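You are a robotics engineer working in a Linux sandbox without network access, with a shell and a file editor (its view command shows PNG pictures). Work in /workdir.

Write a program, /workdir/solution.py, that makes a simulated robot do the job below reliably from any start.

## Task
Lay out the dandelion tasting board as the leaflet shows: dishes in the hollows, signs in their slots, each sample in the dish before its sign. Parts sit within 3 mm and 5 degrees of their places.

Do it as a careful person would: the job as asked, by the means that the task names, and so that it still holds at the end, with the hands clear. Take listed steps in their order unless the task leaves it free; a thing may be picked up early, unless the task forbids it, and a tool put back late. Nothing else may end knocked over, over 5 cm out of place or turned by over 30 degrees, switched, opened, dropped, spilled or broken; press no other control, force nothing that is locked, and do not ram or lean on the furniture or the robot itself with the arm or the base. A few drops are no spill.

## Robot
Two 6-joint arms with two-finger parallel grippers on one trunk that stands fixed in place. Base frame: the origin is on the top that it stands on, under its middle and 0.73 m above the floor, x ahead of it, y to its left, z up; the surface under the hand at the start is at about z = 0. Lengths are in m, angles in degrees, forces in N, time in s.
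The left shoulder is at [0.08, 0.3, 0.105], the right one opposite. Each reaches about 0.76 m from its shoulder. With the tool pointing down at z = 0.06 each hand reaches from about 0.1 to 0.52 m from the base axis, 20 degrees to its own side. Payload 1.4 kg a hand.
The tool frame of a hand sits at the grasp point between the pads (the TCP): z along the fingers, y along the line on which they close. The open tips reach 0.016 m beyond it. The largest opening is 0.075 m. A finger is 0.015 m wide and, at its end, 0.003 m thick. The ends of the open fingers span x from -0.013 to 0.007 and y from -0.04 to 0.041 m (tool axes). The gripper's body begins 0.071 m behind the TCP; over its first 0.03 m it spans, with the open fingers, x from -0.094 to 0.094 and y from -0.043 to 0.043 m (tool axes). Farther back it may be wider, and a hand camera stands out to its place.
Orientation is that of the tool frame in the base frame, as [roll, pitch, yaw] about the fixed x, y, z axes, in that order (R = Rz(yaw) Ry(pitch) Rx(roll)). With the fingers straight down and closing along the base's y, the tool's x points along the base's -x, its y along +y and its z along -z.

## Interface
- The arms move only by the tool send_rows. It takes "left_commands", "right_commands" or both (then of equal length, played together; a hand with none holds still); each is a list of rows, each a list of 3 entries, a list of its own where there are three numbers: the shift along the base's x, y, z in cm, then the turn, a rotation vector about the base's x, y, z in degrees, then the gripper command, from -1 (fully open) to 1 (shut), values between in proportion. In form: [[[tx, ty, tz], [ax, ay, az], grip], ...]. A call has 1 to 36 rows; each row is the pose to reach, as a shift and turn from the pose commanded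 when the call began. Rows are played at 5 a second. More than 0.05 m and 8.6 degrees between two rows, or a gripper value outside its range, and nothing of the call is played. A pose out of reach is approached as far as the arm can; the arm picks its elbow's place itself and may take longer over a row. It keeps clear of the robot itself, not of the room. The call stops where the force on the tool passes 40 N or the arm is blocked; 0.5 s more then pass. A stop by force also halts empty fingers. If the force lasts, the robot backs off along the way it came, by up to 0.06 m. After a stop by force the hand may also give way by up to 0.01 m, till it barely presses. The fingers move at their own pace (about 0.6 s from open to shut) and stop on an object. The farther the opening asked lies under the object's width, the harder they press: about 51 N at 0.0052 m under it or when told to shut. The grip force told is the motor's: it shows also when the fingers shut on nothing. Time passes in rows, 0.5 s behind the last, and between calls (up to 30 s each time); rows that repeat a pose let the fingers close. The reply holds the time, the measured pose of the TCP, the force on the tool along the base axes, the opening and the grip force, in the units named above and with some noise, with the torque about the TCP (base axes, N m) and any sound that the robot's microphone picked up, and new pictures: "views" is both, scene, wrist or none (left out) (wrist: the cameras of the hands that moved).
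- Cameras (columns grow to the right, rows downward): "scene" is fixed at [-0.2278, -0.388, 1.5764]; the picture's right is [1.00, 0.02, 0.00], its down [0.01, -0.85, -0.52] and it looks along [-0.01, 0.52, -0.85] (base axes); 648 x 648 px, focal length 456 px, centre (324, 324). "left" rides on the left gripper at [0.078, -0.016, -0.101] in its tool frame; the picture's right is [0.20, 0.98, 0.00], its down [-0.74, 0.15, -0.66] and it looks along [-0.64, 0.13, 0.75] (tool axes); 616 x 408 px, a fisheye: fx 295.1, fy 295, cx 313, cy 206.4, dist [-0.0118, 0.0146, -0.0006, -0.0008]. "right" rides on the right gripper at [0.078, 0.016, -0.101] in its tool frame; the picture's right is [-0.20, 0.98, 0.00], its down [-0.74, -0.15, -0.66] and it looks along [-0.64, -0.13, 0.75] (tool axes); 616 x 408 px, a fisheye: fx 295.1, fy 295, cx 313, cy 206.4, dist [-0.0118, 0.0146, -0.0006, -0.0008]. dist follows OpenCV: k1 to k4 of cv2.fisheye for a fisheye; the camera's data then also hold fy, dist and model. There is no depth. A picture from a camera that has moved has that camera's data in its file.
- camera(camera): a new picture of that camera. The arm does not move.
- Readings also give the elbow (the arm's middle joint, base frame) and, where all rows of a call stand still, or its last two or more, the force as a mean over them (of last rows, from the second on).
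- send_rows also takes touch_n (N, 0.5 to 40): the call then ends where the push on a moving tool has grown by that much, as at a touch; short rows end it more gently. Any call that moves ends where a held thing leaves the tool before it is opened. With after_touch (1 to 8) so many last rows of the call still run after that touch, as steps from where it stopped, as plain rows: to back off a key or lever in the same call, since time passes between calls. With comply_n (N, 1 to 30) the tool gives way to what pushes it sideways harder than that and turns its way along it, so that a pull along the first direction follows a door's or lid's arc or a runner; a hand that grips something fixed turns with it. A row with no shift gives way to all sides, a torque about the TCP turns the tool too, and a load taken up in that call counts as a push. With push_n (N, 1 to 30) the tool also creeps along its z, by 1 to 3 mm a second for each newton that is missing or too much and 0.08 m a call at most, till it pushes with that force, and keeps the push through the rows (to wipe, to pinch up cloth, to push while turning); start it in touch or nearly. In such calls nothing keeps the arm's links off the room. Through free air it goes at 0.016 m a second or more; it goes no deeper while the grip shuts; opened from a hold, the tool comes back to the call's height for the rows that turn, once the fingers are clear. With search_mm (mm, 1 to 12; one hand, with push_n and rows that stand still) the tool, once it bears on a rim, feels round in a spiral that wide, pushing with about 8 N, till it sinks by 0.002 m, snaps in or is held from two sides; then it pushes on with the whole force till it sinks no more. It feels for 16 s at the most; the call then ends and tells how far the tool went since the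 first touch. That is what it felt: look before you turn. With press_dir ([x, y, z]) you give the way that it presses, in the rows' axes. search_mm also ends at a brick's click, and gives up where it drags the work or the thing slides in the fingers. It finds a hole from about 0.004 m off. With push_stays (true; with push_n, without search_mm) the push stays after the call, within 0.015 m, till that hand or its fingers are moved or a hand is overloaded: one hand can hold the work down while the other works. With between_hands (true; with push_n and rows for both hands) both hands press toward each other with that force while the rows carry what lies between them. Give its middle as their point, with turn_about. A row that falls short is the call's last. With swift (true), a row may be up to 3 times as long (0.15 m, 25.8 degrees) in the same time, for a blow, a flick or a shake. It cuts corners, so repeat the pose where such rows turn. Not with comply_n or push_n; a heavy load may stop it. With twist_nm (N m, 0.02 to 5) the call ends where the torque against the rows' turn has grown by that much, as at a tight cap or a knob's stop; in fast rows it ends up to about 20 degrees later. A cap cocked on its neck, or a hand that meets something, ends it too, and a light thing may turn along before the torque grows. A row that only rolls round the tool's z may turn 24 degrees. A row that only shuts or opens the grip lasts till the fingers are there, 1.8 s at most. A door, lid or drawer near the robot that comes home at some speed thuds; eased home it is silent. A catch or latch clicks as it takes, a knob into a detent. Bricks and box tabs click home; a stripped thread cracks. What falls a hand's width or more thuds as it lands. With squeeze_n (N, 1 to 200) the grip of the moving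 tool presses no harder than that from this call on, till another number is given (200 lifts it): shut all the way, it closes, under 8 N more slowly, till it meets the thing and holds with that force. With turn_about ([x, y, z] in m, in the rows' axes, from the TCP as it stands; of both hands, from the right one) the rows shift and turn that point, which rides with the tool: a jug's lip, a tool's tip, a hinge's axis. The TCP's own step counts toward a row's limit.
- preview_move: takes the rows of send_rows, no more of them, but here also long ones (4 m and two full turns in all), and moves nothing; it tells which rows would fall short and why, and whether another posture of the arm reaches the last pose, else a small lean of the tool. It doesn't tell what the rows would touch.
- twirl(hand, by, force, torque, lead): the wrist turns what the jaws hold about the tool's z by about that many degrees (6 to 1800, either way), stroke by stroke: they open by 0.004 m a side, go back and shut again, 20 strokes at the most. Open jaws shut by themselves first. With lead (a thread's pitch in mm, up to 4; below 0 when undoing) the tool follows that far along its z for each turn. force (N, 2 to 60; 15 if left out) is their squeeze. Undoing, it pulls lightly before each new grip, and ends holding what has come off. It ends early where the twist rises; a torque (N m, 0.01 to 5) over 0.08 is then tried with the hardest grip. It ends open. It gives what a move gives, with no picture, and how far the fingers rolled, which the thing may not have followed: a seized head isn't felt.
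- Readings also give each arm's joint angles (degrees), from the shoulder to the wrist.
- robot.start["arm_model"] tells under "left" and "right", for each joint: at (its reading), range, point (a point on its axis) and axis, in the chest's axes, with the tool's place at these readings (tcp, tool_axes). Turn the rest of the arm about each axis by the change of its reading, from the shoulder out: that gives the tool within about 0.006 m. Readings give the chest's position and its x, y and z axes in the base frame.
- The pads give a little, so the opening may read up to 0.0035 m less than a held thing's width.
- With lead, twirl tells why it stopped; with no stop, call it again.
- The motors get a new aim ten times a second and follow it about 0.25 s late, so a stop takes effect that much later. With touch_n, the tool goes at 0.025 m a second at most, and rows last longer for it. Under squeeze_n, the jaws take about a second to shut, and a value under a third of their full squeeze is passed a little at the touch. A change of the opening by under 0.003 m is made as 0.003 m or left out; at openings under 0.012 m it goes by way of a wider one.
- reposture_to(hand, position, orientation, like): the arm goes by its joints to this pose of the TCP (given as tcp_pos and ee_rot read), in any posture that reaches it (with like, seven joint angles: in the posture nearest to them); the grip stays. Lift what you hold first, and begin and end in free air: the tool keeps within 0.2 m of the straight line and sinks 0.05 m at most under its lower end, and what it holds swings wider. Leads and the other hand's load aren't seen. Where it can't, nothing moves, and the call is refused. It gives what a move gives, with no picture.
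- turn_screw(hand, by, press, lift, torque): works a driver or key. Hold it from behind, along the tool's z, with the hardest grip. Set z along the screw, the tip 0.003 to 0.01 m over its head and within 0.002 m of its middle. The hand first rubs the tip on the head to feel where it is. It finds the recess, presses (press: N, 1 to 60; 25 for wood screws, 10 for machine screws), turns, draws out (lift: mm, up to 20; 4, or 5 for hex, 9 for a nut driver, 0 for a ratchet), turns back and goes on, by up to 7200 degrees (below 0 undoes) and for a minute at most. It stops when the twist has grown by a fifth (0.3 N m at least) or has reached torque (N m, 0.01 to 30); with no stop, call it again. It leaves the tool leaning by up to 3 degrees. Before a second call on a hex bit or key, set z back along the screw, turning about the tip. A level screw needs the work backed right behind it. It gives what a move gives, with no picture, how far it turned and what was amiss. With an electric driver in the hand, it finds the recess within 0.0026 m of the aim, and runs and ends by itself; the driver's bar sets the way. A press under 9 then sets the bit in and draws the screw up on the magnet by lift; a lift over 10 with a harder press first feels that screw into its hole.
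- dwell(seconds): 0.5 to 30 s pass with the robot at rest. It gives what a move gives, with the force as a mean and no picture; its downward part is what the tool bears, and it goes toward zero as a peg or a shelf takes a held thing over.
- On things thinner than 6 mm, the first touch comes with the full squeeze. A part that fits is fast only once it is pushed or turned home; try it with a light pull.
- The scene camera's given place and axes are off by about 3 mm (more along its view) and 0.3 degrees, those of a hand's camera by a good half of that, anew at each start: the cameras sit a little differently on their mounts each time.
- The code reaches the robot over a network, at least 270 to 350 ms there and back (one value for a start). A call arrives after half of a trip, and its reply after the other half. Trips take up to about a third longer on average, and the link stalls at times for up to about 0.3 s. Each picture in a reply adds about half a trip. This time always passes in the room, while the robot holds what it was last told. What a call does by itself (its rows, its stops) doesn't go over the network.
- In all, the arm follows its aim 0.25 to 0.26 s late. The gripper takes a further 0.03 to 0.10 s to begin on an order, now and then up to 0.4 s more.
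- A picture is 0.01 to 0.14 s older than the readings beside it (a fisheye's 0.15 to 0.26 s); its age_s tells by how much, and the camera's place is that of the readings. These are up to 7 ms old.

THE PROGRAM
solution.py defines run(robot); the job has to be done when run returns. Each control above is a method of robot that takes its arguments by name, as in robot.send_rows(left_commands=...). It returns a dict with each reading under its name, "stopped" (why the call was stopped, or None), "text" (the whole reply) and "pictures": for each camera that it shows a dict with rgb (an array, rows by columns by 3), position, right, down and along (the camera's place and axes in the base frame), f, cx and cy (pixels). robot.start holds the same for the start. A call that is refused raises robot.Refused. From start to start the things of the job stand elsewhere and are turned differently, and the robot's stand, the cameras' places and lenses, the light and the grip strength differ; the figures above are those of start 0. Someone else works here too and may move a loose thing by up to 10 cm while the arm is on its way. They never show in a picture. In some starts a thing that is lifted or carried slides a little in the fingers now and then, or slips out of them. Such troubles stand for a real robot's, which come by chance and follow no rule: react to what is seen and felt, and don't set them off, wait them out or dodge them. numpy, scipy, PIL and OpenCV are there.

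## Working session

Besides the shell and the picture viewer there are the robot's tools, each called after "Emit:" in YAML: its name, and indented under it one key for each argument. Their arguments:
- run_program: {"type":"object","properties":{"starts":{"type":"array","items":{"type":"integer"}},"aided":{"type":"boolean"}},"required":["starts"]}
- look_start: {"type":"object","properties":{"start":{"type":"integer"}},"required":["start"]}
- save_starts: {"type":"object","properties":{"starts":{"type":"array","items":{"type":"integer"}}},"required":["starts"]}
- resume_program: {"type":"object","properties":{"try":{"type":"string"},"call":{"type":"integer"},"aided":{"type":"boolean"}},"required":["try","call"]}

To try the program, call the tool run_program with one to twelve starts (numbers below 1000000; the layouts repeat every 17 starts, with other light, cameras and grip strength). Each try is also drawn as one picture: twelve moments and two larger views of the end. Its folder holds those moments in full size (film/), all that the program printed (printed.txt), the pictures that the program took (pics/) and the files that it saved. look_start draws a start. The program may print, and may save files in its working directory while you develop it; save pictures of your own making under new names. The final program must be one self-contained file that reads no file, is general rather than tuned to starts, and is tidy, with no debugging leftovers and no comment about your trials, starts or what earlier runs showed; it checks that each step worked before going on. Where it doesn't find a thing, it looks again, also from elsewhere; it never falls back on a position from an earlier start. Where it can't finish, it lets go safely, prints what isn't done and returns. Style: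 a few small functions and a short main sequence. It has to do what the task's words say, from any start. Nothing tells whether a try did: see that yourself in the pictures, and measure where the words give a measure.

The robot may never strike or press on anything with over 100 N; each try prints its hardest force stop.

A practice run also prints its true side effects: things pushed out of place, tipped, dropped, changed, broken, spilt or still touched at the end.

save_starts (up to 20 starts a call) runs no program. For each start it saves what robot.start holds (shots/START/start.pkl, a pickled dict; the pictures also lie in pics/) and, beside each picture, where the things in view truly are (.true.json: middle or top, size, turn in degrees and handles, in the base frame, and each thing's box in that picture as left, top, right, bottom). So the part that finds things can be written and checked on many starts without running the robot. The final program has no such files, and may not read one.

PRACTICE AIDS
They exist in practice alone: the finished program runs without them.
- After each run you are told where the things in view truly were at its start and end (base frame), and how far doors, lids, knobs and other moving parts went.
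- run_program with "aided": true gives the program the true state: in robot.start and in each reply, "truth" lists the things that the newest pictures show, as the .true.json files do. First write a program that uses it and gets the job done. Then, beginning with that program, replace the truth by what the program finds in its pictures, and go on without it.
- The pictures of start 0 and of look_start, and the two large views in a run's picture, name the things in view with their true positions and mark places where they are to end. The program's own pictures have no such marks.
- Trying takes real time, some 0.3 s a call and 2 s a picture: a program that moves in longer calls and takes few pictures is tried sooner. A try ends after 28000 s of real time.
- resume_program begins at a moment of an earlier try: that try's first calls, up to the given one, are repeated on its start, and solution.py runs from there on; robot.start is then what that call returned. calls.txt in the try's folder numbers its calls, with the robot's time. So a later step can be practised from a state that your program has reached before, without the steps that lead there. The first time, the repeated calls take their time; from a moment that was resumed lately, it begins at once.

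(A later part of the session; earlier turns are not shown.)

```bash
cd /workdir/dev; cat p4.py p5.py
```

```text
# ---------------------------------------------------------------- finding things

FINGERS = Shape('grey', [finger(side, WIDEST, FINGER[k:k + 2]) for side in (-1, 1) for k in (0, 1)],
                spacing=1.5 * MM)
MIDDLE, EVERYWHERE = (0.3, 0.3), 0.52
LIKELY, SURE = 0.55, 0.8  # shares of an outline that have to lie on edges
PLAY = np.array([1.0, 1.3]) * MM  # of a dish in its hollow

# How far from its middle (mm along and across the dish) a sample seems to the camera: held, and lying.
SEEMS_HELD = {'sprig': (0.9, 0.3), 'lettuce': (0.4, 0.5), 'root': (0.3, 0.1), 'bloom': (0.4, 0)}
SEEMS_LYING = {'sprig': (-0.4, -0.2), 'lettuce': (-0.8, -0.3), 'root': (0.1, 0.2), 'bloom': (-0.8, -0.3)}


def overviews(arm, twist, tilt=6):
    """Tool poses that show the whole table, at a height at which nothing is in the way."""
    azimuths = np.arange(68, -80, -28) + twist
    near = [placed(*BASE[:2], 0, a) @ shift(0.16, 0, 0.13) @ pointing() for a in azimuths]
    far = [placed(*BASE[:2], 0, a) @ shift(0.3 + 0.005 * tilt, 0, 0.16) @ pointing(tilt) for a in azimuths[::-1]]
    return [view if arm.reaches(view) else above(arm, shift(z=-0.04) @ view, 0.04) for view in near + far]


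def mount_error(arm, pictures):
    """How far the camera sits off its given place, told by where the open fingers show."""
    shifts = []
    for picture in map(copy.copy, pictures):
        picture.free = np.float32(np.indices(picture.free.shape)[0] < 262)
        tool = arm.pose_at(picture.joints)
        shifts.append(to_step(inv(tool) @ fit([picture], FINGERS, tool, (3, 3, 3, 0.05, 0.05, 0.05)).pose)[:3])
    return -np.median(shifts, axis=0)


def adjust(arm, sightings, board, mount):
    """Choose the arm's errors and the board's pose so that all sightings of the board agree."""
    spread = np.r_[rad([0.3, 0.8, 0.8, 3, 2.5, 2.5]), 0.002, 0.002, 0.005, rad([0.2, 0.7, 0.1]),
                   [0.4 * MM] * 3, rad([0.15] * 3), 0.05, 0.05, 0.2]
    usual = np.r_[np.zeros(12), mount, np.zeros(6)]
    jitter = np.diag(np.r_[[0.5 * MM] * 3, rad([0.12] * 3)]**2)
    terms = [(picture, inv(inv(picture.camera()) @ seen.pose),
              np.linalg.cholesky(inv(inv(seen.information / 2) + jitter)).T) for picture, seen in sightings]

    def board_for(scaled):
        values = usual + spread * scaled
        arm.set_errors(values[:18])
        return board @ shift(*values[18:20]) @ turn(2, values[20])

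    def misses(scaled):
        pose = board_for(scaled)
        return np.r_[scaled, np.ravel([weight @ to_step(seen @ inv(picture.camera()) @ pose)
                                       for picture, seen, weight in terms])]

    return board_for(least_squares(misses, np.zeros(21), loss='soft_l1', max_nfev=30).x)


def calibrate(arm, pictures):
    """Find the board and learn from it how the arm's readings err. Gives the board's pose."""
    def sightings(guesses, spread, reaches):
        fits = [(picture, fit([picture], BOARD, pose, spread, (), reaches)) for picture, pose in guesses]
        return [(picture, seen) for picture, seen in fits if seen.support > 0.8 and seen.count > 200]

    mount = mount_error(arm, pictures[:5])
    rough = search(pictures, BOARD, 0, MIDDLE, EVERYWHERE)[0][1]
    guesses = [(picture, search([picture], BOARD, 0, rough[:2, 3], 0.05)[0][1]) for picture in pictures]
    seen = sightings(guesses, (15, 15, 10, 4, 4, 5), (18, 14, 10, 8, 5, 3, 2))
    if len(seen) < 2:
        raise Trouble('the board is not to be seen')
    board = adjust(arm, seen, rough, mount)
    for y, z, yaw, tilt in ((-0.05, 0.13, 80, 8), (0, 0.12, 40, 0), (0, 0.14, 0, 25), (0, 0.12, -40, 0),
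                            (0.05, 0.13, -80, 8)):
        view = board @ placed(-0.07, y, z, yaw) @ pointing(tilt)
        if arm.reaches(view):
            pictures = pictures + [arm.swing(view)]
    return adjust(arm, sightings([(p, board) for p in pictures], (8, 8, 6, 2, 2, 3), (12, 8, 5, 3, 2)), board, mount)


def nearest(pictures, pose):
    """The pictures in the order of how closely they show a place."""
    def distance(picture):
        local = apply(inv(picture.camera()) @ pose, grid((-25, 25), (-25, 25), [25]))
        return norm(local[0]) / (read(picture.free, picture.pixels(local)[None]).mean() + 0.01)
    return sorted(pictures, key=distance)


def view_of(arm, pose):
    """A tool pose from which a place shows just beyond the fingertips."""
    offset = pose[:2, 3] - BASE[:2]
    facing = placed(*BASE[:2], 0, np.degrees(np.arctan2(offset[1], offset[0])))
    views = [facing @ shift(np.clip(norm(offset) - 0.02, 0.13, 0.44), 0, 0.115) @ pointing(tilt)
             for tilt in range(0, 40, 4)]
    return next(filter(arm.reaches, views), views[-1])


def best_of(fits):
    return max(fits, key=lambda seen: seen.support)


def either_way(part, picture, pose, fit_from):
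    """Fit a part from a rough pose; a long sample is tried both ways round and is greener at its tip."""
    def rating(seen):
        ends = apply(inv(picture.camera()) @ seen.pose, grid((-35, -32, 32, 35), [0], [11]))
        blue = read(picture.tint(), picture.pixels(ends)[None])[0, :, 1]
        return seen.support + 0.5 * (blue[:2].mean() - blue[2:].mean())

    ways = range(0, part.kind.period, 180)
    return max((fit_from(pose @ turn(2, rad(way)) @ shift(-part.shape.bulk)) for way in ways), key=rating)


class Bench:
    """The board, its parts in the leaflet's order, and the arm that looks after them."""

    def __init__(self, arm):
        self.arm = arm
        self.load = self.grasp = self.held = None  # the part in the hand, the grasp on it and its pose there
        self.source = self.taken_at = None  # the poses of that part and of the tool when it was gripped
        self.board_lost = False
        self.board, self.holder = Thing('board', BOARD), Thing('holder', HOLDER)
        self.dishes = [Thing(f'dish for the {name}', DISH, None, KINDS['dish'], shift(HOLLOW_X, y, HOLLOW_FLOOR))
                       for name, y in ROWS.items()]
        self.signs = [Thing(f'{name} sign', SIGNS[name], None, KINDS['sign'], shift(SLOT_X, y, SLOT_FLOOR))
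                      for name, y in ROWS.items()]
        self.samples = [Thing(name, shape, None, KINDS[name], shift(HOLLOW_X, ROWS[name], DISH_FLOOR))
                        for name, shape in SAMPLES.items()]
        self.parts = self.dishes + self.signs + self.samples

    def others(self, thing):
        return [t for t in self.parts + [self.board, self.holder] if t is not thing and t.pose is not None]

    def obstacles(self, part):
        """What the hand must not touch. Around a dish or a sample, the board ends at the floor of its hollows."""
        sunk = 0 if part in self.signs else BOARD_TOP - HOLLOW_FLOOR
        board = Thing('board', BOARD, shift(z=-sunk) @ self.board.pose)
        return [t for t in self.others(part) if t is not self.board] + [board] + ROBOT

    def dish_at(self, pose):
        return next((dish for dish in self.dishes if dish.pose is not None and dish.covers(pose)), None)

    def dish_under(self, part, pose):
        return self.dish_at(pose) if part in self.samples else None

    def go(self, goal):
        """Travel to a tool pose and take a picture there."""
        leaflet = Thing('leaflet', LEAFLET, self.board.pose)
        load = apply(self.held, self.load.shape.corners) if self.load else np.zeros((0, 3))
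        return travel(self.arm, goal, self.others(self.load) + [leaflet] + ROBOT, load)

    def follow(self, base, pose):
        """Give the board or the holder a new pose; what stands on it goes along."""
        for part in self.parts:
            if part is not self.load and part.pose is not None and base.covers(part.pose):
                part.pose = pose @ inv(base.pose) @ part.pose
        base.pose = pose

    def survey(self, twist):
        """Calibrate the arm and find the board, the parts and the holder that the signs stand in."""
        pictures = [self.arm.swing(view) for view in overviews(self.arm, twist)]
        self.board.pose = calibrate(self.arm, pictures)
        for part in self.parts:
            part.pose = next((seen.pose for seen in self.level_fits(part, pictures)), None)
        for sign in self.signs:
            if sign.pose is None:
                self.find(sign)
        poses = np.array([sign.pose for sign in self.signs])
        self.holder.pose = level(poses.mean(0))
        self.signs.sort(key=lambda sign: apply(inv(self.holder.pose), sign.pose[:3, 3])[0])
        return True

    def sweep(self, twist):
        """Look over the whole table again, also for a board that has been moved."""
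        self.arm.gap = WIDEST
        pictures = [self.go(view) for view in overviews(self.arm, twist, 16)]
        rough = search(pictures, BOARD, 0, self.board.pose[:2, 3], 0.13)[0][1]
        seen = max((fit([picture], BOARD, rough, (15, 15, 1, 0.3, 0.3, 5), (), (18, 12, 8, 5, 3, 2))
                    for picture in pictures), key=lambda seen: seen.count)
        if seen.support > 0.5:
            self.follow(self.board, level(seen.pose))
            self.board_lost = False
        return pictures

    def sight_place(self, part, picture):
        """A part's place as it appears from here, which takes up what the calibration misses.

        That of a sample is told by its dish, and lies halfway between the middles of dish and hollow.
        A slot is told by its dish too if the camera looks so flatly that the dish hides it.
        """
        def sight(thing, reaches):
            return fit([picture], thing.shape, thing.pose, (4, 4, 1, 0.3, 0.3, 1), self.others(thing), reaches)

        board = sight(self.board, (12, 8, 5, 3, 2))
        if board.support > 0.55:
            self.follow(self.board, level(board.pose))
        hidden = part in self.signs and picture.camera()[2, 2] > -0.2
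        dish = self.dish_at(self.board.pose @ shift(HOLLOW_X, part.place[1, 3]))
        seen = sight(dish, (6, 4, 3, 2)) if dish and (hidden or part in self.samples) else None
        if seen and seen.support > 0.8:
            place = seen.pose @ inv(dish.pose) @ self.board.pose @ part.place
            return place if hidden else between(place, seen.pose @ shift(z=DISH_FLOOR - HOLLOW_FLOOR), 0.5)
        if board.support > 0.55 and (hidden or not seen):
            return board.pose @ part.place
        self.board_lost = True
        raise Trouble(f'the place of the {part.name} is no longer where it was')

    def rough_poses(self, part, pictures, pattern, height, centre, radius):
        """Matches of a search pattern, apart from those that are taken by a twin of the part."""
        twins = [t.pose for t in self.others(part) if t.shape is part.shape]
        return [(score, pose) for score, pose in search(pictures, pattern, height, centre, radius, 6)
                if score > (0.17 if pattern is DISH else 0.45)
                and all(norm((pose - twin)[:2, 3]) > 0.035 for twin in twins)]

    def level_fits(self, part, pictures, centre=MIDDLE, radius=EVERYWHERE):
        """Fits of a part that rests level on the table or on the board, the likeliest first."""
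        def level_fit(picture, pose):
            return either_way(part, picture, pose,
                              lambda start: self.refit(part, picture, start, 10, (16, 12, 8, 5, 3, 2)))

        rated = []
        for height, on_board in ((part.kind.rest, False), (part.place[2, 3], True)):
            if not on_board or norm(self.board.pose[:2, 3] - centre) < radius + 0.19:
                for score, pose in self.rough_poses(part, pictures, part.shape, height, centre, radius):
                    if self.board.covers(pose) == on_board:
                        seen = best_of(level_fit(picture, pose) for picture in nearest(pictures, pose)[:2])
                        rated.append((score + seen.support, seen))
        return [seen for _, seen in sorted(rated, key=lambda r: -r[0]) if seen.support > LIKELY]

    def askew_fits(self, part, pictures):
        """Fits of a part that has fallen over or lies on an edge, the likeliest first."""
        shape, topple, fits = part.shape, part.kind.topple, []
        patch = Shape(shape.colour, [shape.corners], ring(4, 4, 50), ring(45, 45, 50, 44))
        pattern = patch if part in self.signs else shape
        for _, pose in self.rough_poses(part, pictures, pattern, 0.025 - shape.middle[2], MIDDLE, EVERYWHERE)[:3]:
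            views = nearest(pictures, pose)[:3]
            fits.append(either_way(part, views[0], pose, lambda start: fit(
                views, shape, tumble(views, shape, start, topple), (8, 8, 8, *np.minimum(topple, 15)),
                self.others(part), (12, 12, 8, 8, 5, 3, 2), shape.middle)))
        return sorted((seen for seen in fits if askew(part, seen.pose)), key=lambda seen: -seen.support)

    def whereabouts(self, part, twist):
        """Poses that a lost part may have, after a look over the whole table; askew ones only if they fit better."""
        pictures = self.sweep(twist)
        fits = self.level_fits(part, pictures)
        least = max([LIKELY] + [seen.support for seen in fits])
        return [seen.pose for seen in [seen for seen in self.askew_fits(part, pictures) if seen.support > least] + fits]

    def refit(self, part, picture, pose, yaw=10, reaches=(12, 8, 5, 3, 2)):
        """Fit a resting part. One picture tells too little about the height of a sample or of a fallen sign."""
        spread = (8, 8, 0.5, 0.5, 0.5, yaw) if part in self.samples else (8, 8, 2, 1.5, 1.5, yaw)
        if fallen_sign(part, pose):
            spread = (0.5, 0.5, 0.5, 1.5, 1.5, 1.5)
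        seen = fit([picture], part.shape, pose, spread, self.others(part), reaches)
        return seen._replace(pose=flattened(part, seen.pose))

    def spot(self, part, picture, guess, least):
        """The part's pose if this picture shows it near the guess, with at least this support."""
        seen = self.refit(part, picture, guess)
        fits = [seen] if seen.support > least else self.level_fits(part, [picture], guess[:2, 3], 0.07)
        return next((seen.pose for seen in fits if seen.support > least), None)

    def find(self, part):
        """Look for a part where it was last seen, else all over the table. Gives the picture."""
        if self.board_lost:
            self.sweep(0)
        before = part.pose
        guesses = [] if before is None else [before]
        for least, twist in ((SURE, 0), (0.62, 12), (LIKELY, None)):
            for guess in guesses[:4]:
                self.arm.gap = WIDEST
                picture = self.go(view_of(self.arm, guess @ shift(z=part.shape.middle[2])))
                pose = self.spot(part, picture, guess, least)
                if pose is not None:
                    if self.in_holder(part, before) and not askew(part, pose):
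                        self.follow(self.holder, level(pose @ inv(before) @ self.holder.pose))
                    part.pose = pose
                    return picture
            part.pose = None
            if twist is not None:
                guesses = self.whereabouts(part, twist)
        raise Trouble(f'the {part.name} is not to be seen')

    def in_holder(self, part, pose):
        known = pose is not None and self.holder.pose is not None
        return part in self.signs and known and pose[2, 2] > 0.95 and self.holder.covers(pose)

    def in_place(self, part, tolerance):
        """Find a part and tell whether it is in its place."""
        picture = self.find(part)
        pose = part.pose
        if apart(pose, self.board.pose @ part.place)[0] > 0.012 or askew(part, pose):
            return False
        place = self.sight_place(part, picture)
        part.pose = pose
        local = min((inv(place) @ pose @ turn(2, rad(angle)) for angle in range(0, 360, part.kind.period)),
                    key=lambda local: abs(heading(local)))
        if part in self.samples:
            off = norm(local[:2, 3] / MM - SEEMS_LYING[part.name])
            return off < tolerance and (abs(heading(local)) < 1.8 * tolerance or part.name == 'bloom')
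        corners = part.shape.corners
        moved = (apply(local, corners) - corners) / MM
        if norm(moved.mean(0)[:2]) > 5 or abs(heading(local)) > 5 or moved[:, 2].max() > 4:
            return False
        seat = np.clip(local[:2, 3], -PLAY, PLAY) if part in self.dishes else (0, 0)
        part.pose = self.board.pose @ part.place @ shift(*seat)
        return True


# ---------------------------------------------------------------- moving things

NUDGES = [(0, 0), (1.5, 0), (-1.5, 0), (0, 1.5), (0, -1.5), (3, 0), (-3, 0), (4.5, 0), (-4.5, 0)]  # mm, to find a hole
AIMED_AT, ACCEPTED = 2.0, 2.7  # mm that a sample may seem off its place: at first, and after some moves
PARKED = shift(BASE[0] + 0.2, BASE[1], 0.2) @ pointing(20)


def grasp_frame(bench, part):
    """The frame to grasp a part by: in a dish the fingers have room only along its walls."""
    dish = bench.dish_under(part, part.pose)
    local = inv(dish.pose) @ part.pose if dish else None
    if dish is None or part.name == 'bloom' or abs(local[0, 0]) < 0.9:
        return part.pose
    return dish.pose @ placed(local[0, 3], 0, local[2, 3] + 2.5 * MM, 180 * round(heading(local) / 180))


def take_hold(bench, part, grasp):
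    """Close in on a part, looking again on the way down, and grip it."""
    arm, guess = bench.arm, part.pose

    def look_again(picture):
        seen = bench.refit(part, picture, guess, 2)
        if seen.support < 0.45 or apart(seen.pose, guess)[0] > 0.012:
            raise Trouble(f'the {part.name} is no longer where it was')
        part.pose = seen.pose
        return grasp_frame(bench, part) @ grasp.tool

    arm.gap = grasp.gap
    part.tried.append(grasp.tilt)
    tool = look_again(bench.go(above(arm, grasp_frame(bench, part) @ grasp.tool, 0.06)))
    tool = look_again(arm.settle(shift(z=CLEAR) @ tool, 1))
    for learn, lag in ((0.6, 8), (0.3, 6), (0, 5)):
        tool = look_again(arm.settle(tool, learn))
        if arm.held_up() > lag * MM:
            raise Trouble(f'the fingers do not get down beside the {part.name}')
        if apart(arm.pose(), tool)[0] < 2 * MM:
            break
    arm.grip(0, part.kind.squeeze)
    picture = arm.look()
    if part in bench.samples:
        part.pose = fit([picture], part.shape, part.pose, (1.5, 8, 0.5, 0.5, 0.5, 10), bench.others(part)).pose
    bench.load, bench.grasp, bench.held = part, grasp, inv(arm.pose()) @ part.pose
    bench.source, bench.taken_at = part.pose, arm.pose()
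    if not holds(bench):
        raise Trouble(f'the {part.name} is not between the fingers')
    if part not in bench.samples:
        bench.held = squared(bench.held, 1)  # the pads square a part that has flat sides


def holds(bench):
    width = bench.grasp.width if bench.load else np.inf
    return bench.arm.gap == 0 and 0.6 * width - 2 * MM < bench.arm.opening() < width + 6 * MM


def sight_load(bench, picture):
    """The pose of the held part in the tool's frame, for it may slide in the fingers."""
    part, tool = bench.load, bench.arm.pose()
    if not holds(bench):
        raise Trouble(f'the {part.name} has left the fingers')

    def slid(down, pitch):
        held = shift(z=0.01 + down) @ turn(1, rad(pitch)) @ shift(z=-0.01) @ bench.held
        spread = (2.5, 1.5, 2.5, 1, 8 if part in bench.signs else 2.5, 1.5)
        return fit([picture], part.shape, tool @ held, spread, bench.others(part), pivot=apply(inv(held), (0, 0, 0.01)))

    seen = slid(0, 0)
    if seen.support < 0.65:
        best = best_of(slid(down, pitch) for down in (0, 5 * MM) for pitch in (-30, -15, 0, 15, 30))
        if best.support > seen.support + 0.2:
            seen, bench.held = best, inv(tool) @ best.pose
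    if seen.support < 0.45:
        raise Trouble(f'the {part.name} has shifted in the fingers')
    part.pose = centred(picture, part.shape, seen.pose) if part.name == 'bloom' else seen.pose
    return inv(tool) @ part.pose


def rise(arm, height):
    """Go straight up out of whatever the hand is in, then on to a height above where it was."""
    start = arm.pose_at(arm.aim)
    if arm.reaches(shift(z=CLEAR) @ start):
        arm.slide(shift(z=CLEAR) @ start)
    arm.slide(above(arm, start, height), 0.02)


def carry_to(bench, goal):
    """Lift the held part and lower it to a goal, steering by what the camera sees."""
    arm, part = bench.arm, bench.load
    spin = inv(bench.board.pose @ part.place) @ goal
    home = norm(spin[:3, 3]) < 0.1 * MM
    spin = shift(*MM * np.array(SEEMS_HELD.get(part.name, (0, 0)))) @ spin

    def aim(picture):
        held = sight_load(bench, picture)
        return (bench.sight_place(part, picture) @ spin if home else goal) @ inv(held)

    def hover(tool, height, offset):
        for learn in (0.6, 0.5, 0.4, 0.4):
            tool = aim(arm.settle(offset @ shift(z=height) @ tool, learn))
            if arm.held_up() > 5 * MM:
                raise Trouble(f'something is in the way of the {part.name}')
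            if norm((arm.pose() - offset @ tool)[:2, 3]) < 0.9 * MM:
                break
        return tool

    def sinks(nudge, tool):
        """A sign is first lowered halfway, for a firm push beside its slot would twist it in the fingers."""
        offset = shift(*MM * np.array(nudge))
        tool = hover(tool, part.kind.depth + 3 * MM, offset)
        for height in (8 * MM, -3 * MM) if part in bench.signs else (-3 * MM,):
            arm.settle(offset @ shift(z=height) @ tool, 0)
            if (arm.pose() - tool)[2, 3] > max(height + 4 * MM, 0.55 * part.kind.depth):
                return False
        return True

    rise(arm, 0.08 if part in bench.signs else 0.065)
    tool = aim(bench.go(above(arm, goal @ inv(bench.held), 0.07 if part in bench.signs else 0.05)))
    tool = aim(arm.settle(shift(z=part.kind.depth + 0.01) @ tool, 1))
    if part in bench.signs:
        bench.held = inv(arm.pose()) @ part.pose  # lower down, a dish may hide its tip
    if home and part in bench.samples:
        tool = hover(tool, part.kind.depth + 3 * MM, np.eye(4))
        hover(tool, (4 if part.name == 'lettuce' else 1) * MM, np.eye(4))
    elif not home and not bench.in_holder(part, goal):
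        arm.settle(tool, 0)
    elif not any(sinks(nudge, tool) for nudge in NUDGES):
        raise Trouble(f'the {part.name} does not go in')
    part.pose = bench.board.pose @ part.place if home else goal


def let_go(bench):
    """Open the fingers a little and rise; where a dish's walls stop them, try again higher up."""
    arm, part = bench.arm, bench.load
    tight = part and bench.dish_under(part, part.pose)
    for _ in range(4 if part else 0):
        gap = min(arm.opening() + (3 if tight else 6) * MM, WIDEST)
        arm.grip(gap)
        if not tight or arm.opening() > gap - 0.6 * MM:
            break
        arm.grip(0, part.kind.squeeze)
        arm.settle(shift(z=2.5 * MM) @ arm.pose_at(arm.aim), 0)
    bench.load = None
    rise(arm, 0.065)


def holder_goal(bench, signs, home):
    """The free pose, a few centimetres from home at most, in which the holder's signs are best reached."""
    holder = bench.holder
    wrists = [inv(holder.pose) @ shift(z=CLEAR) @ sign.pose @ grasps_of(sign)[0].tool @ shift(*-HAND) for sign in signs]

    def is_free(goal):
        ways = [apply(between(holder.pose, goal, share), footprint(HOLDER.corners)) for share in (0.5, 1)]
        return clearance(np.vstack(ways), [thing for thing in bench.others(holder) if thing not in signs]) > 8 * MM

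    goals = [home @ placed(x, y, 0, yaw) for yaw in range(-20, 21, 5)
             for x, y, _ in grid(range(-36, 37, 6), range(-36, 37, 6), [0]) if np.hypot(x, y) < 0.037]
    goals.sort(key=lambda goal: max(norm((goal @ wrist)[:3, 3] - BASE) for wrist in wrists))
    return next(filter(is_free, goals), home)


def within_reach(arm, sign):
    return any(arm.reaches(shift(z=CLEAR) @ inward(sign.pose @ grasp.tool, -4 * MM))
               for grasp in grasps_of(sign).values() if grasp.tilt < 35)


def draw_holder(bench, home):
    """If some sign is hard to reach, draw the holder a little closer by its nearest sign."""
    arm, holder = bench.arm, bench.holder
    signs = [sign for sign in bench.signs if bench.in_holder(sign, sign.pose)]
    if all(within_reach(arm, sign) for sign in signs):
        return True
    sign = min(signs, key=lambda sign: norm(sign.pose[:2, 3] - BASE[:2]))
    bench.find(sign)
    picks = usable(arm, sign.kind, sign.pose, grasps_of(sign), bench.obstacles(sign))
    if not picks:
        raise Trouble('the signs are out of reach')
    goal = holder_goal(bench, signs, home)
    take_hold(bench, sign, grasps_of(sign)[pairs(picks, picks)[0][1]])
    start = arm.pose()
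    try:
        for _ in range(2):
            arm.settle(goal @ inv(holder.pose) @ start, 0, 0.004)
        arm.settle(level(arm.pose() @ inv(start)) @ start, 0)
    finally:
        bench.follow(holder, level(arm.pose() @ inv(start) @ holder.pose))
        sign.pose = arm.pose() @ bench.held
        let_go(bench)
    sign.tried.pop()
    return True


def move(bench, part):
    """Take a part to its place, or to a spot from which the next grasp can."""
    start, place = grasp_frame(bench, part), bench.board.pose @ part.place
    if part in bench.samples and not bench.dish_under(part, place):
        raise Trouble(f'there is no dish for the {part.name}')
    grasp, frame, goal = plan(bench.arm, part, start, place, bench.obstacles(part))
    part.pose = part.pose @ inv(start) @ frame
    take_hold(bench, part, grasp)
    carry_to(bench, goal)
    let_go(bench)
    part.tried.pop()


def put_back(bench, by_sight):
    """Take the load back to where it came from."""
    arm, tool = bench.arm, bench.taken_at
    if by_sight:
        return carry_to(bench, bench.source)
    rise(arm, 0.065)
    bench.go(above(arm, tool, 0.06))
    arm.settle(shift(z=CLEAR) @ tool, 1)
    arm.settle(shift(z=2 * MM) @ tool, 0)
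    bench.load.pose = bench.source


def recover(bench, trouble):
    """Put back what the hand still holds, and bring the hand up."""
    print('Trying again:', trouble)
    part = bench.load
    for by_sight in (True, False):
        with contextlib.suppress(Trouble):
            if holds(bench):
                put_back(bench, by_sight)
            break
    lost = part and not holds(bench)
    with contextlib.suppress(Trouble):
        let_go(bench)
    if lost:
        part.pose = None


def attempt(bench, step, *args):
    """Take a step and give its result; after a trouble, recover and give None."""
    try:
        return step(*args)
    except Trouble as trouble:
        recover(bench, trouble)


def lay(bench, part, moves=7):
    """Move a part, at most so many times, until a look shows it in its place. Tells if it does."""
    for left in range(moves, -1, -1):
        dish = bench.dish_under(part, bench.board.pose @ part.place)
        if dish and bench.board_lost:
            lay(bench, dish, moves=4)
        done = attempt(bench, bench.in_place, part, AIMED_AT if left > 4 else ACCEPTED)
        if done or part.pose is None:
            return done
        if left and done is not None:
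            attempt(bench, move, bench, part)
    return False


def lay_out(bench):
    """Lay the dishes, the signs and the samples, then look at each once more. Gives those not in place."""
    for dish in bench.dishes:
        lay(bench, dish)
    home = bench.holder.pose
    for _ in range(4):
        if attempt(bench, draw_holder, bench, home):
            break
    for part in bench.signs + bench.samples:
        lay(bench, part)
    return [part for part in bench.parts if not lay(bench, part, moves=4)]


def run(robot):
    bench = Bench(Arm(robot))
    if not any(attempt(bench, bench.survey, twist) for twist in (0, 12, -6)):
        print('Nothing is laid out: the board or a sign is not to be found.')
        return
    undone = lay_out(bench)
    attempt(bench, bench.go, PARKED)
    print('Not in its place: ' + ', '.join(part.name for part in undone) if undone else 'The board is laid out.')
```

Emit:
run_program:
  starts: [301,226,227,228,230,231,232,234,235,236]
  aided: false

```text
start 301: the program ran to its end; ended at 1036 s after 310 calls; force stops 0; side effects: none; picture: runs/033_start301/film.png
truly, at the start (base frame, m): tasting board middle [0.385, 0.225, 0.013], turned -91.0 degrees; tasting dish middle [0.188, 0.427, 0.011], turned -53.0 degrees; lettuce sign middle [0.493, -0.112, 0.038], turned -70.0 degrees; lettuce heart middle [0.157, 0.04, 0.014], turned 19.0 degrees; tasting dish middle [0.302, 0.527, 0.011], turned -83.0 degrees; leaf sign middle [0.525, -0.036, 0.038], turned -70.0 degrees; dandelion leaf sprig middle [0.254, 0.285, 0.01], turned -94.0 degrees; tasting dish middle [0.415, 0.443, 0.011], turned -90.0 degrees; flower sign middle [0.545, -0.092, 0.038], turned -70.0 degrees; dandelion bloom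 middle [0.284, -0.001, 0.009], turned -57.0 degrees; tasting dish middle [0.449, 0.521, 0.011], turned -97.0 degrees; root sign middle [0.472, -0.055, 0.038], turned -70.0 degrees; root stick middle [0.214, 0.155, 0.01], turned 103.0 degrees; mill hopper middle [0.452, -0.355, 0.023], turned -90.0 degrees; spindle cap middle [0.377, -0.235, 0.009], turned -90.0 degrees; grounds drawer middle [0.298, -0.346, 0.024], turned -86.0 degrees
truly, at the end (base frame, m): tasting board middle [0.386, 0.225, 0.013], turned -91.0 degrees; tasting dish middle [0.364, 0.105, 0.031], turned -92.0 degrees; lettuce sign middle [0.45, 0.343, 0.042], turned -92.0 degrees; lettuce heart middle [0.369, 0.345, 0.038], turned -2.0 degrees; tasting dish middle [0.366, 0.186, 0.031], turned -91.0 degrees; leaf sign middle [0.449, 0.263, 0.042], turned -92.0 degrees; dandelion leaf sprig middle [0.367, 0.266, 0.034], turned -1.0 degrees; tasting dish middle [0.368, 0.266, 0.031], turned -91.0 degrees; flower sign middle [0.446, 0.183, 0.042], turned -92.0 degrees; dandelion bloom middle [0.365, 0.185, 0.033], turned -110.0 degrees; tasting dish middle [0.37, 0.346, 0.031], turned -92.0 degrees; root sign middle [0.445, 0.103, 0.042], turned -92.0 degrees; root stick middle [0.364, 0.105, 0.034], turned -1.0 degrees; mill hopper middle [0.452, -0.355, 0.023], turned -90.0 degrees; spindle cap middle [0.377, -0.235, 0.009], turned -90.0 degrees; grounds drawer middle [0.298, -0.346, 0.024], turned -86.0 degrees
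The board is laid out.

start 226: the program ran to its end; ended at 1079 s after 322 calls; force stops 0; side effects: none; picture: runs/033_start226/film.png
truly, at the start (base frame, m): tasting board middle [0.357, 0.357, 0.013], turned -92.0 degrees; tasting dish middle [0.191, 0.602, 0.011], turned -96.0 degrees; lettuce sign middle [0.431, 0.065, 0.038], turned -112.0 degrees; lettuce heart middle [0.344, 0.046, 0.014], turned -1.0 degrees; tasting dish middle [0.202, 0.698, 0.011], turned -80.0 degrees; leaf sign middle [0.506, 0.099, 0.038], turned -112.0 degrees; dandelion leaf sprig middle [0.159, 0.417, 0.01], turned -117.0 degrees; tasting dish middle [0.393, 0.587, 0.011], turned -82.0 degrees; flower sign middle [0.483, 0.044, 0.038], turned -112.0 degrees; dandelion bloom middle [0.337, 0.11, 0.009], turned -88.0 degrees; tasting dish middle [0.405, 0.686, 0.011], turned -123.0 degrees; root sign middle [0.454, 0.121, 0.038], turned -112.0 degrees; root stick middle [0.226, 0.339, 0.01], turned 89.0 degrees; mill hopper middle [0.402, -0.205, 0.023], turned -90.0 degrees; tasting leaflet middle [0.577, 0.383, 0.133], turned -90.0 degrees; grounds drawer middle [0.248, -0.196, 0.024], turned -86.0 degrees
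truly, at the end (base frame, m): tasting board middle [0.357, 0.357, 0.013], turned -92.0 degrees; tasting dish middle [0.335, 0.238, 0.031], turned -92.0 degrees; lettuce sign middle [0.423, 0.475, 0.042], turned -93.0 degrees; lettuce heart middle [0.342, 0.479, 0.038], turned -2.0 degrees; tasting dish middle [0.34, 0.399, 0.031], turned -92.0 degrees; leaf sign middle [0.421, 0.395, 0.042], turned -93.0 degrees; dandelion leaf sprig middle [0.339, 0.398, 0.034], turned 0.0 degrees; tasting dish middle [0.337, 0.318, 0.031], turned -92.0 degrees; flower sign middle [0.418, 0.316, 0.042], turned -92.0 degrees; dandelion bloom middle [0.337, 0.317, 0.033], turned 23.0 degrees; tasting dish middle [0.343, 0.479, 0.031], turned -92.0 degrees; root sign middle [0.416, 0.235, 0.042], turned -92.0 degrees; root stick middle [0.334, 0.238, 0.034], turned -2.0 degrees; mill hopper middle [0.402, -0.205, 0.023], turned -90.0 degrees; grounds drawer middle [0.248, -0.196, 0.024], turned -86.0 degrees; burr spindle middle [0.397, -0.505, 0.073], turned -90.0 degrees
Trying again: the dish for the root is no longer where it was
The board is laid out.

start 227: the program ran to its end; ended at 1148 s after 339 calls; force stops 0; side effects: none; picture: runs/033_start227/film.png
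truly, at the start (base frame, m): tasting board middle [0.401, 0.326, 0.013], turned -95.0 degrees; tasting dish middle [0.225, 0.56, 0.011], turned -93.0 degrees; lettuce sign middle [0.404, 0.021, 0.038], turned -79.0 degrees; lettuce heart middle [0.157, 0.06, 0.014], turned -6.0 degrees; tasting dish middle [0.25, 0.653, 0.011], turned -73.0 degrees; leaf sign middle [0.447, 0.091, 0.038], turned -79.0 degrees; dandelion leaf sprig middle [0.23, 0.387, 0.01], turned -55.0 degrees; tasting dish middle [0.449, 0.551, 0.011], turned -88.0 degrees; flower sign middle [0.459, 0.032, 0.038], turned -79.0 degrees; dandelion bloom middle [0.254, 0.13, 0.009], turned -113.0 degrees; tasting dish middle [0.423, 0.647, 0.011], turned -102.0 degrees; root sign middle [0.392, 0.08, 0.038], turned -79.0 degrees; root stick middle [0.22, 0.244, 0.01], turned 101.0 degrees; mill hopper middle [0.452, -0.255, 0.023], turned -90.0 degrees; grounds drawer middle [0.298, -0.246, 0.024], turned -86.0 degrees; spindle cap middle [0.377, -0.135, 0.009], turned -90.0 degrees
truly, at the end (base frame, m): tasting board middle [0.401, 0.326, 0.013], turned -95.0 degrees; tasting dish middle [0.373, 0.208, 0.031], turned -95.0 degrees; lettuce sign middle [0.473, 0.441, 0.042], turned -95.0 degrees; lettuce heart middle [0.393, 0.448, 0.038], turned -5.0 degrees; tasting dish middle [0.38, 0.288, 0.031], turned -95.0 degrees; leaf sign middle [0.466, 0.361, 0.042], turned -94.0 degrees; dandelion leaf sprig middle [0.386, 0.368, 0.034], turned -5.0 degrees; tasting dish middle [0.387, 0.368, 0.031], turned -95.0 degrees; flower sign middle [0.46, 0.281, 0.042], turned -95.0 degrees; dandelion bloom middle [0.38, 0.286, 0.033], turned 8.0 degrees; tasting dish middle [0.394, 0.448, 0.031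], turned -95.0 degrees; root sign middle [0.453, 0.201, 0.042], turned -95.0 degrees; root stick middle [0.373, 0.209, 0.034], turned -5.0 degrees; mill hopper middle [0.452, -0.255, 0.023], turned -90.0 degrees; grounds drawer middle [0.298, -0.246, 0.024], turned -86.0 degrees; spindle cap middle [0.377, -0.135, 0.009], turned -90.0 degrees
Trying again: the dish for the bloom is no longer where it was
Trying again: stopped in row 4 (left hand): the held thing left the tool; the commanded pose is now the measured one
The board is laid out.

start 228: the program ran to its end; ended at 1017 s after 302 calls; force stops 0; side effects: none; picture: runs/033_start228/film.png
truly, at the start (base frame, m): tasting board middle [0.389, 0.331, 0.013], turned -89.0 degrees; tasting dish middle [0.218, 0.532, 0.011], turned -108.0 degrees; lettuce sign middle [0.432, 0.028, 0.038], turned -65.0 degrees; lettuce heart middle [0.206, 0.056, 0.014], turned -6.0 degrees; tasting dish middle [0.242, 0.661, 0.011], turned -84.0 degrees; leaf sign middle [0.458, 0.106, 0.038], turned -65.0 degrees; dandelion leaf sprig middle [0.212, 0.361, 0.01], turned -55.0 degrees; tasting dish middle [0.431, 0.546, 0.011], turned -93.0 degrees; flower sign middle [0.483, 0.051, 0.038], turned -65.0 degrees; dandelion bloom middle [0.293, 0.046, 0.009], turned -64.0 degrees; tasting dish middle [0.397, 0.671, 0.011], turned -88.0 degrees; root sign middle [0.407, 0.082, 0.038], turned -65.0 degrees; root stick middle [0.247, 0.18, 0.01], turned 101.0 degrees; mill hopper middle [0.452, -0.255, 0.023], turned -90.0 degrees; grounds drawer middle [0.298, -0.246, 0.024], turned -86.0 degrees; spindle cap middle [0.377, -0.135, 0.009], turned -90.0 degrees
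truly, at the end (base frame, m): tasting board middle [0.389, 0.331, 0.013], turned -89.0 degrees; tasting dish middle [0.371, 0.21, 0.031], turned -89.0 degrees; lettuce sign middle [0.449, 0.452, 0.042], turned -90.0 degrees; lettuce heart middle [0.369, 0.451, 0.038], turned 0.0 degrees; tasting dish middle [0.37, 0.291, 0.031], turned -89.0 degrees; leaf sign middle [0.451, 0.372, 0.042], turned -90.0 degrees; dandelion leaf sprig middle [0.371, 0.37, 0.034], turned 0.0 degrees; tasting dish middle [0.369, 0.452, 0.031], turned -89.0 degrees; flower sign middle [0.451, 0.292, 0.042], turned -89.0 degrees; dandelion bloom middle [0.371, 0.291, 0.033], turned -103.0 degrees; tasting dish middle [0.371, 0.37, 0.031], turned -89.0 degrees; root sign middle [0.452, 0.212, 0.042], turned -89.0 degrees; root stick middle [0.372, 0.21, 0.034], turned 1.0 degrees; mill hopper middle [0.452, -0.255, 0.023], turned -90.0 degrees; grounds drawer middle [0.298, -0.246, 0.024], turned -86.0 degrees; spindle cap middle [0.377, -0.135, 0.009], turned -90.0 degrees
The board is laid out.

start 230: the program ran to its end; ended at 1174 s after 343 calls; force stops 0; side effects: none; picture: runs/033_start230/film.png
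truly, at the start (base frame, m): tasting board middle [0.414, 0.307, 0.013], turned -94.0 degrees; tasting dish middle [0.259, 0.535, 0.011], turned -90.0 degrees; lettuce sign middle [0.463, -0.018, 0.038], turned -57.0 degrees; tasting dish middle [0.248, 0.643, 0.011], turned -124.0 degrees; leaf sign middle [0.478, 0.063, 0.038], turned -57.0 degrees; dandelion leaf sprig middle [0.243, 0.418, 0.01], turned -105.0 degrees; tasting dish middle [0.463, 0.531, 0.011], turned -84.0 degrees; flower sign middle [0.51, 0.013, 0.038], turned -57.0 degrees; dandelion bloom middle [0.357, 0.031, 0.009], turned -111.0 degrees; tasting dish middle [0.432, 0.63, 0.011], turned -94.0 degrees; root sign middle [0.43, 0.033, 0.038], turned -57.0 degrees; root stick middle [0.246, 0.293, 0.01], turned 51.0 degrees; mill hopper middle [0.452, -0.255, 0.023], turned -90.0 degrees; grounds drawer middle [0.298, -0.246, 0.024], turned -86.0 degrees; spindle cap middle [0.377, -0.135, 0.009], turned -90.0 degrees; spacer collar middle [0.287, -0.135, 0.008], turned -90.0 degrees
truly, at the end (base frame, m): tasting board middle [0.414, 0.307, 0.013], turned -94.0 degrees; tasting dish middle [0.392, 0.268, 0.031], turned -94.0 degrees; lettuce sign middle [0.485, 0.421, 0.042], turned -95.0 degrees; lettuce heart middle [0.404, 0.428, 0.038], turned -4.0 degrees; tasting dish middle [0.386, 0.188, 0.031], turned 86.0 degrees; leaf sign middle [0.479, 0.342, 0.042], turned -95.0 degrees; dandelion leaf sprig middle [0.398, 0.348, 0.034], turned -4.0 degrees; tasting dish middle [0.398, 0.348, 0.031], turned -94.0 degrees; flower sign middle [0.473, 0.262, 0.042], turned -95.0 degrees; dandelion bloom middle [0.392, 0.266, 0.033], turned 3.0 degrees; tasting dish middle [0.406, 0.428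, 0.031], turned -94.0 degrees; root sign middle [0.467, 0.182, 0.042], turned -95.0 degrees; root stick middle [0.386, 0.188, 0.034], turned -4.0 degrees; mill hopper middle [0.452, -0.255, 0.023], turned -90.0 degrees; grounds drawer middle [0.298, -0.246, 0.024], turned -86.0 degrees; spindle cap middle [0.377, -0.135, 0.009], turned -90.0 degrees
Trying again: stopped in row 15 (left hand): the held thing left the tool; the commanded pose is now the measured one
The board is laid out.

start 231: the program ran to its end; ended at 1023 s after 307 calls; force stops 0; side effects: none; picture: runs/033_start231/film.png
truly, at the start (base frame, m): tasting board middle [0.393, 0.368, 0.013], turned -94.0 degrees; tasting dish middle [0.294, 0.607, 0.011], turned -90.0 degrees; lettuce sign middle [0.399, 0.025, 0.038], turned -92.0 degrees; tasting dish middle [0.305, 0.687, 0.011], turned -105.0 degrees; leaf sign middle [0.457, 0.083, 0.038], turned -92.0 degrees; dandelion leaf sprig middle [0.231, 0.448, 0.01], turned -55.0 degrees; tasting dish middle [0.423, 0.593, 0.011], turned -87.0 degrees; flower sign middle [0.455, 0.023, 0.038], turned -92.0 degrees; dandelion bloom middle [0.311, 0.084, 0.009], turned -102.0 degrees; tasting dish middle [0.469, 0.712, 0.011], turned -70.0 degrees; root sign middle [0.401, 0.085, 0.038], turned -92.0 degrees; root stick middle [0.226, 0.324, 0.01], turned 90.0 degrees; mill hopper middle [0.452, -0.205, 0.023], turned -90.0 degrees; grounds drawer middle [0.298, -0.196, 0.024], turned -86.0 degrees; burr spindle middle [0.447, -0.505, 0.073], turned -90.0 degrees; tasting leaflet middle [0.612, 0.387, 0.133], turned -88.0 degrees
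truly, at the end (base frame, m): tasting board middle [0.393, 0.368, 0.013], turned -94.0 degrees; tasting dish middle [0.366, 0.25, 0.031], turned -94.0 degrees; lettuce sign middle [0.464, 0.483, 0.042], turned -95.0 degrees; lettuce heart middle [0.384, 0.489, 0.038], turned -5.0 degrees; tasting dish middle [0.379, 0.409, 0.031], turned -94.0 degrees; leaf sign middle [0.458, 0.404, 0.042], turned -94.0 degrees; dandelion leaf sprig middle [0.378, 0.409, 0.034], turned -7.0 degrees; tasting dish middle [0.373, 0.33, 0.031], turned -94.0 degrees; flower sign middle [0.453, 0.323, 0.042], turned -94.0 degrees; dandelion bloom middle [0.372, 0.329, 0.033], turned 21.0 degrees; tasting dish middle [0.384, 0.489, 0.031], turned -94.0 degrees; root sign middle [0.447, 0.244, 0.042], turned -95.0 degrees; root stick middle [0.367, 0.25, 0.034], turned -4.0 degrees; mill hopper middle [0.452, -0.205, 0.023], turned -90.0 degrees; grounds drawer middle [0.298, -0.196, 0.024], turned -86.0 degrees; burr spindle middle [0.447, -0.505, 0.073], turned -90.0 degrees
The board is laid out.

start 232: the program ran to its end; ended at 1052 s after 311 calls; force stops 0; side effects: none; picture: runs/033_start232/film.png
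truly, at the start (base frame, m): tasting board middle [0.399, 0.362, 0.013], turned -92.0 degrees; tasting dish middle [0.306, 0.596, 0.011], turned -82.0 degrees; lettuce sign middle [0.431, 0.032, 0.038], turned -65.0 degrees; lettuce heart middle [0.236, 0.042, 0.014], turned -12.0 degrees; tasting dish middle [0.303, 0.708, 0.011], turned -128.0 degrees; leaf sign middle [0.457, 0.11, 0.038], turned -65.0 degrees; dandelion leaf sprig middle [0.237, 0.459, 0.01], turned -120.0 degrees; tasting dish middle [0.433, 0.59, 0.011], turned -92.0 degrees; flower sign middle [0.482, 0.056, 0.038], turned -65.0 degrees; tasting dish middle [0.551, 0.674, 0.011], turned -86.0 degrees; root sign middle [0.406, 0.087, 0.038], turned -65.0 degrees; root stick middle [0.248, 0.248, 0.01], turned 88.0 degrees; mill hopper middle [0.452, -0.205, 0.023], turned -90.0 degrees; grounds drawer middle [0.298, -0.196, 0.024], turned -86.0 degrees; burr spindle middle [0.447, -0.505, 0.073], turned -90.0 degrees; spindle holder middle [0.447, -0.505, 0.01], turned -90.0 degrees
truly, at the end (base frame, m): tasting board middle [0.399, 0.362, 0.013], turned -92.0 degrees; tasting dish middle [0.375, 0.243, 0.031], turned -92.0 degrees; lettuce sign middle [0.465, 0.48, 0.042], turned -92.0 degrees; lettuce heart middle [0.386, 0.483, 0.038], turned -2.0 degrees; tasting dish middle [0.379, 0.323, 0.031], turned -92.0 degrees; leaf sign middle [0.462, 0.4, 0.042], turned -93.0 degrees; dandelion leaf sprig middle [0.383, 0.403, 0.034], turned -2.0 degrees; tasting dish middle [0.383, 0.403, 0.031], turned -92.0 degrees; flower sign middle [0.459, 0.32, 0.042], turned -92.0 degrees; dandelion bloom middle [0.378, 0.322, 0.033], turned 50.0 degrees; tasting dish middle [0.385, 0.483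, 0.031], turned -92.0 degrees; root sign middle [0.455, 0.24, 0.042], turned -92.0 degrees; root stick middle [0.376, 0.242, 0.034], turned -2.0 degrees; mill hopper middle [0.452, -0.205, 0.023], turned -90.0 degrees; grounds drawer middle [0.298, -0.196, 0.024], turned -86.0 degrees; burr spindle middle [0.447, -0.505, 0.073], turned -90.0 degrees
The board is laid out.

start 234: the program ran to its end; ended at 1238 s after 367 calls; force stops 0; side effects: none; picture: runs/033_start234/film.png
truly, at the start (base frame, m): tasting board middle [0.426, 0.321, 0.013], turned -90.0 degrees; tasting dish middle [0.197, 0.527, 0.011], turned -116.0 degrees; lettuce sign middle [0.384, 0.041, 0.038], turned -102.0 degrees; lettuce heart middle [0.237, 0.032, 0.014], turned -8.0 degrees; tasting dish middle [0.266, 0.626, 0.011], turned -84.0 degrees; leaf sign middle [0.452, 0.088, 0.038], turned -102.0 degrees; dandelion leaf sprig middle [0.303, 0.455, 0.01], turned -93.0 degrees; tasting dish middle [0.431, 0.551, 0.011], turned -78.0 degrees; flower sign middle [0.439, 0.029, 0.038], turned -102.0 degrees; dandelion bloom middle [0.227, 0.197, 0.009], turned -99.0 degrees; tasting dish middle [0.521, 0.633, 0.011], turned -86.0 degrees; root sign middle [0.397, 0.1, 0.038], turned -102.0 degrees; root stick middle [0.288, 0.221, 0.01], turned 73.0 degrees; mill hopper middle [0.452, -0.255, 0.023], turned -90.0 degrees; grounds drawer middle [0.298, -0.246, 0.024], turned -86.0 degrees; spindle cap middle [0.377, -0.135, 0.009], turned -90.0 degrees
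truly, at the end (base frame, m): tasting board middle [0.426, 0.321, 0.013], turned -90.0 degrees; tasting dish middle [0.407, 0.281, 0.031], turned -90.0 degrees; lettuce sign middle [0.488, 0.441, 0.042], turned -91.0 degrees; lettuce heart middle [0.407, 0.441, 0.038], turned 0.0 degrees; tasting dish middle [0.406, 0.202, 0.031], turned -90.0 degrees; leaf sign middle [0.488, 0.361, 0.042], turned -91.0 degrees; dandelion leaf sprig middle [0.406, 0.361, 0.034], turned 0.0 degrees; tasting dish middle [0.407, 0.361, 0.031], turned -90.0 degrees; flower sign middle [0.488, 0.281, 0.042], turned -90.0 degrees; dandelion bloom middle [0.406, 0.28, 0.033], turned 112.0 degrees; tasting dish middle [0.407, 0.442, 0.031], turned -90.0 degrees; root sign middle [0.488, 0.201, 0.042], turned -90.0 degrees; root stick middle [0.406, 0.201, 0.034], turned 0.0 degrees; mill hopper middle [0.452, -0.255, 0.023], turned -90.0 degrees; grounds drawer middle [0.298, -0.246, 0.024], turned -86.0 degrees; spindle cap middle [0.377, -0.135, 0.009], turned -90.0 degrees
Trying again: stopped in row 5 (left hand): the held thing left the tool; the commanded pose is now the measured one
The board is laid out.

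start 235: the program ran to its end; ended at 1017 s after 296 calls; force stops 0; side effects: none; picture: runs/033_start235/film.png
truly, at the start (base frame, m): tasting board middle [0.388, 0.361, 0.013], turned -89.0 degrees; tasting dish middle [0.226, 0.596, 0.011], turned -69.0 degrees; lettuce sign middle [0.393, 0.033, 0.038], turned -85.0 degrees; tasting dish middle [0.302, 0.704, 0.011], turned -100.0 degrees; leaf sign middle [0.444, 0.097, 0.038], turned -85.0 degrees; dandelion leaf sprig middle [0.239, 0.464, 0.01], turned -85.0 degrees; tasting dish middle [0.506, 0.612, 0.011], turned -91.0 degrees; flower sign middle [0.449, 0.037, 0.038], turned -85.0 degrees; dandelion bloom middle [0.296, 0.109, 0.009], turned -129.0 degrees; tasting dish middle [0.375, 0.618, 0.011], turned -98.0 degrees; root sign middle [0.389, 0.092, 0.038], turned -85.0 degrees; root stick middle [0.226, 0.344, 0.01], turned 114.0 degrees; mill hopper middle [0.452, -0.205, 0.023], turned -90.0 degrees; grounds drawer middle [0.298, -0.196, 0.024], turned -86.0 degrees; burr spindle middle [0.447, -0.505, 0.073], turned -90.0 degrees; tasting leaflet middle [0.631, 0.294, 0.133], turned -89.0 degrees
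truly, at the end (base frame, m): tasting board middle [0.388, 0.361, 0.013], turned -89.0 degrees; tasting dish middle [0.371, 0.242, 0.031], turned -89.0 degrees; lettuce sign middle [0.448, 0.483, 0.042], turned -89.0 degrees; lettuce heart middle [0.367, 0.482, 0.038], turned 1.0 degrees; tasting dish middle [0.368, 0.402, 0.031], turned 91.0 degrees; leaf sign middle [0.449, 0.402, 0.042], turned -90.0 degrees; dandelion leaf sprig middle [0.368, 0.401, 0.034], turned 1.0 degrees; tasting dish middle [0.368, 0.482, 0.031], turned -89.0 degrees; flower sign middle [0.449, 0.322, 0.042], turned -89.0 degrees; dandelion bloom middle [0.369, 0.32, 0.033], turned 2.0 degrees; tasting dish middle [0.369, 0.321, 0.031], turned -89.0 degrees; root sign middle [0.452, 0.242, 0.042], turned -90.0 degrees; root stick middle [0.37, 0.242, 0.034], turned 1.0 degrees; mill hopper middle [0.452, -0.205, 0.023], turned -90.0 degrees; grounds drawer middle [0.298, -0.196, 0.024], turned -86.0 degrees; burr spindle middle [0.447, -0.505, 0.073], turned -90.0 degrees
The board is laid out.

start 236: the program ran to its end; ended at 1009 s after 304 calls; force stops 0; side effects: none; picture: runs/033_start236/film.png
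truly, at the start (base frame, m): tasting board middle [0.393, 0.376, 0.013], turned -90.0 degrees; tasting dish middle [0.178, 0.565, 0.011], turned -84.0 degrees; lettuce sign middle [0.432, 0.022, 0.038], turned -70.0 degrees; lettuce heart middle [0.291, 0.035, 0.014], turned 26.0 degrees; tasting dish middle [0.294, 0.655, 0.011], turned -106.0 degrees; leaf sign middle [0.464, 0.098, 0.038], turned -70.0 degrees; dandelion leaf sprig middle [0.19, 0.424, 0.01], turned -52.0 degrees; tasting dish middle [0.464, 0.606, 0.011], turned -83.0 degrees; flower sign middle [0.485, 0.042, 0.038], turned -70.0 degrees; dandelion bloom middle [0.284, 0.12, 0.009], turned -122.0 degrees; tasting dish middle [0.516, 0.71, 0.011], turned -58.0 degrees; root sign middle [0.412, 0.079, 0.038], turned -70.0 degrees; root stick middle [0.261, 0.323, 0.01], turned 83.0 degrees; mill hopper middle [0.452, -0.205, 0.023], turned -90.0 degrees; grounds drawer middle [0.298, -0.196, 0.024], turned -86.0 degrees; burr spindle middle [0.447, -0.505, 0.073], turned -90.0 degrees
truly, at the end (base frame, m): tasting board middle [0.393, 0.376, 0.013], turned -90.0 degrees; tasting dish middle [0.374, 0.257, 0.031], turned -90.0 degrees; lettuce sign middle [0.455, 0.496, 0.042], turned -90.0 degrees; lettuce heart middle [0.374, 0.497, 0.038], turned 0.0 degrees; tasting dish middle [0.374, 0.336, 0.031], turned -90.0 degrees; leaf sign middle [0.455, 0.417, 0.042], turned -91.0 degrees; dandelion leaf sprig middle [0.376, 0.416, 0.034], turned 1.0 degrees; tasting dish middle [0.375, 0.416, 0.031], turned -89.0 degrees; flower sign middle [0.455, 0.336, 0.042], turned -90.0 degrees; dandelion bloom middle [0.374, 0.336, 0.033], turned 17.0 degrees; tasting dish middle [0.375, 0.497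, 0.031], turned -90.0 degrees; root sign middle [0.456, 0.257, 0.042], turned -90.0 degrees; root stick middle [0.376, 0.257, 0.034], turned 0.0 degrees; mill hopper middle [0.452, -0.205, 0.023], turned -90.0 degrees; grounds drawer middle [0.298, -0.196, 0.024], turned -86.0 degrees; burr spindle middle [0.447, -0.505, 0.073], turned -90.0 degrees
Trying again: the dish for the sprig is no longer where it was
The board is laid out.
```

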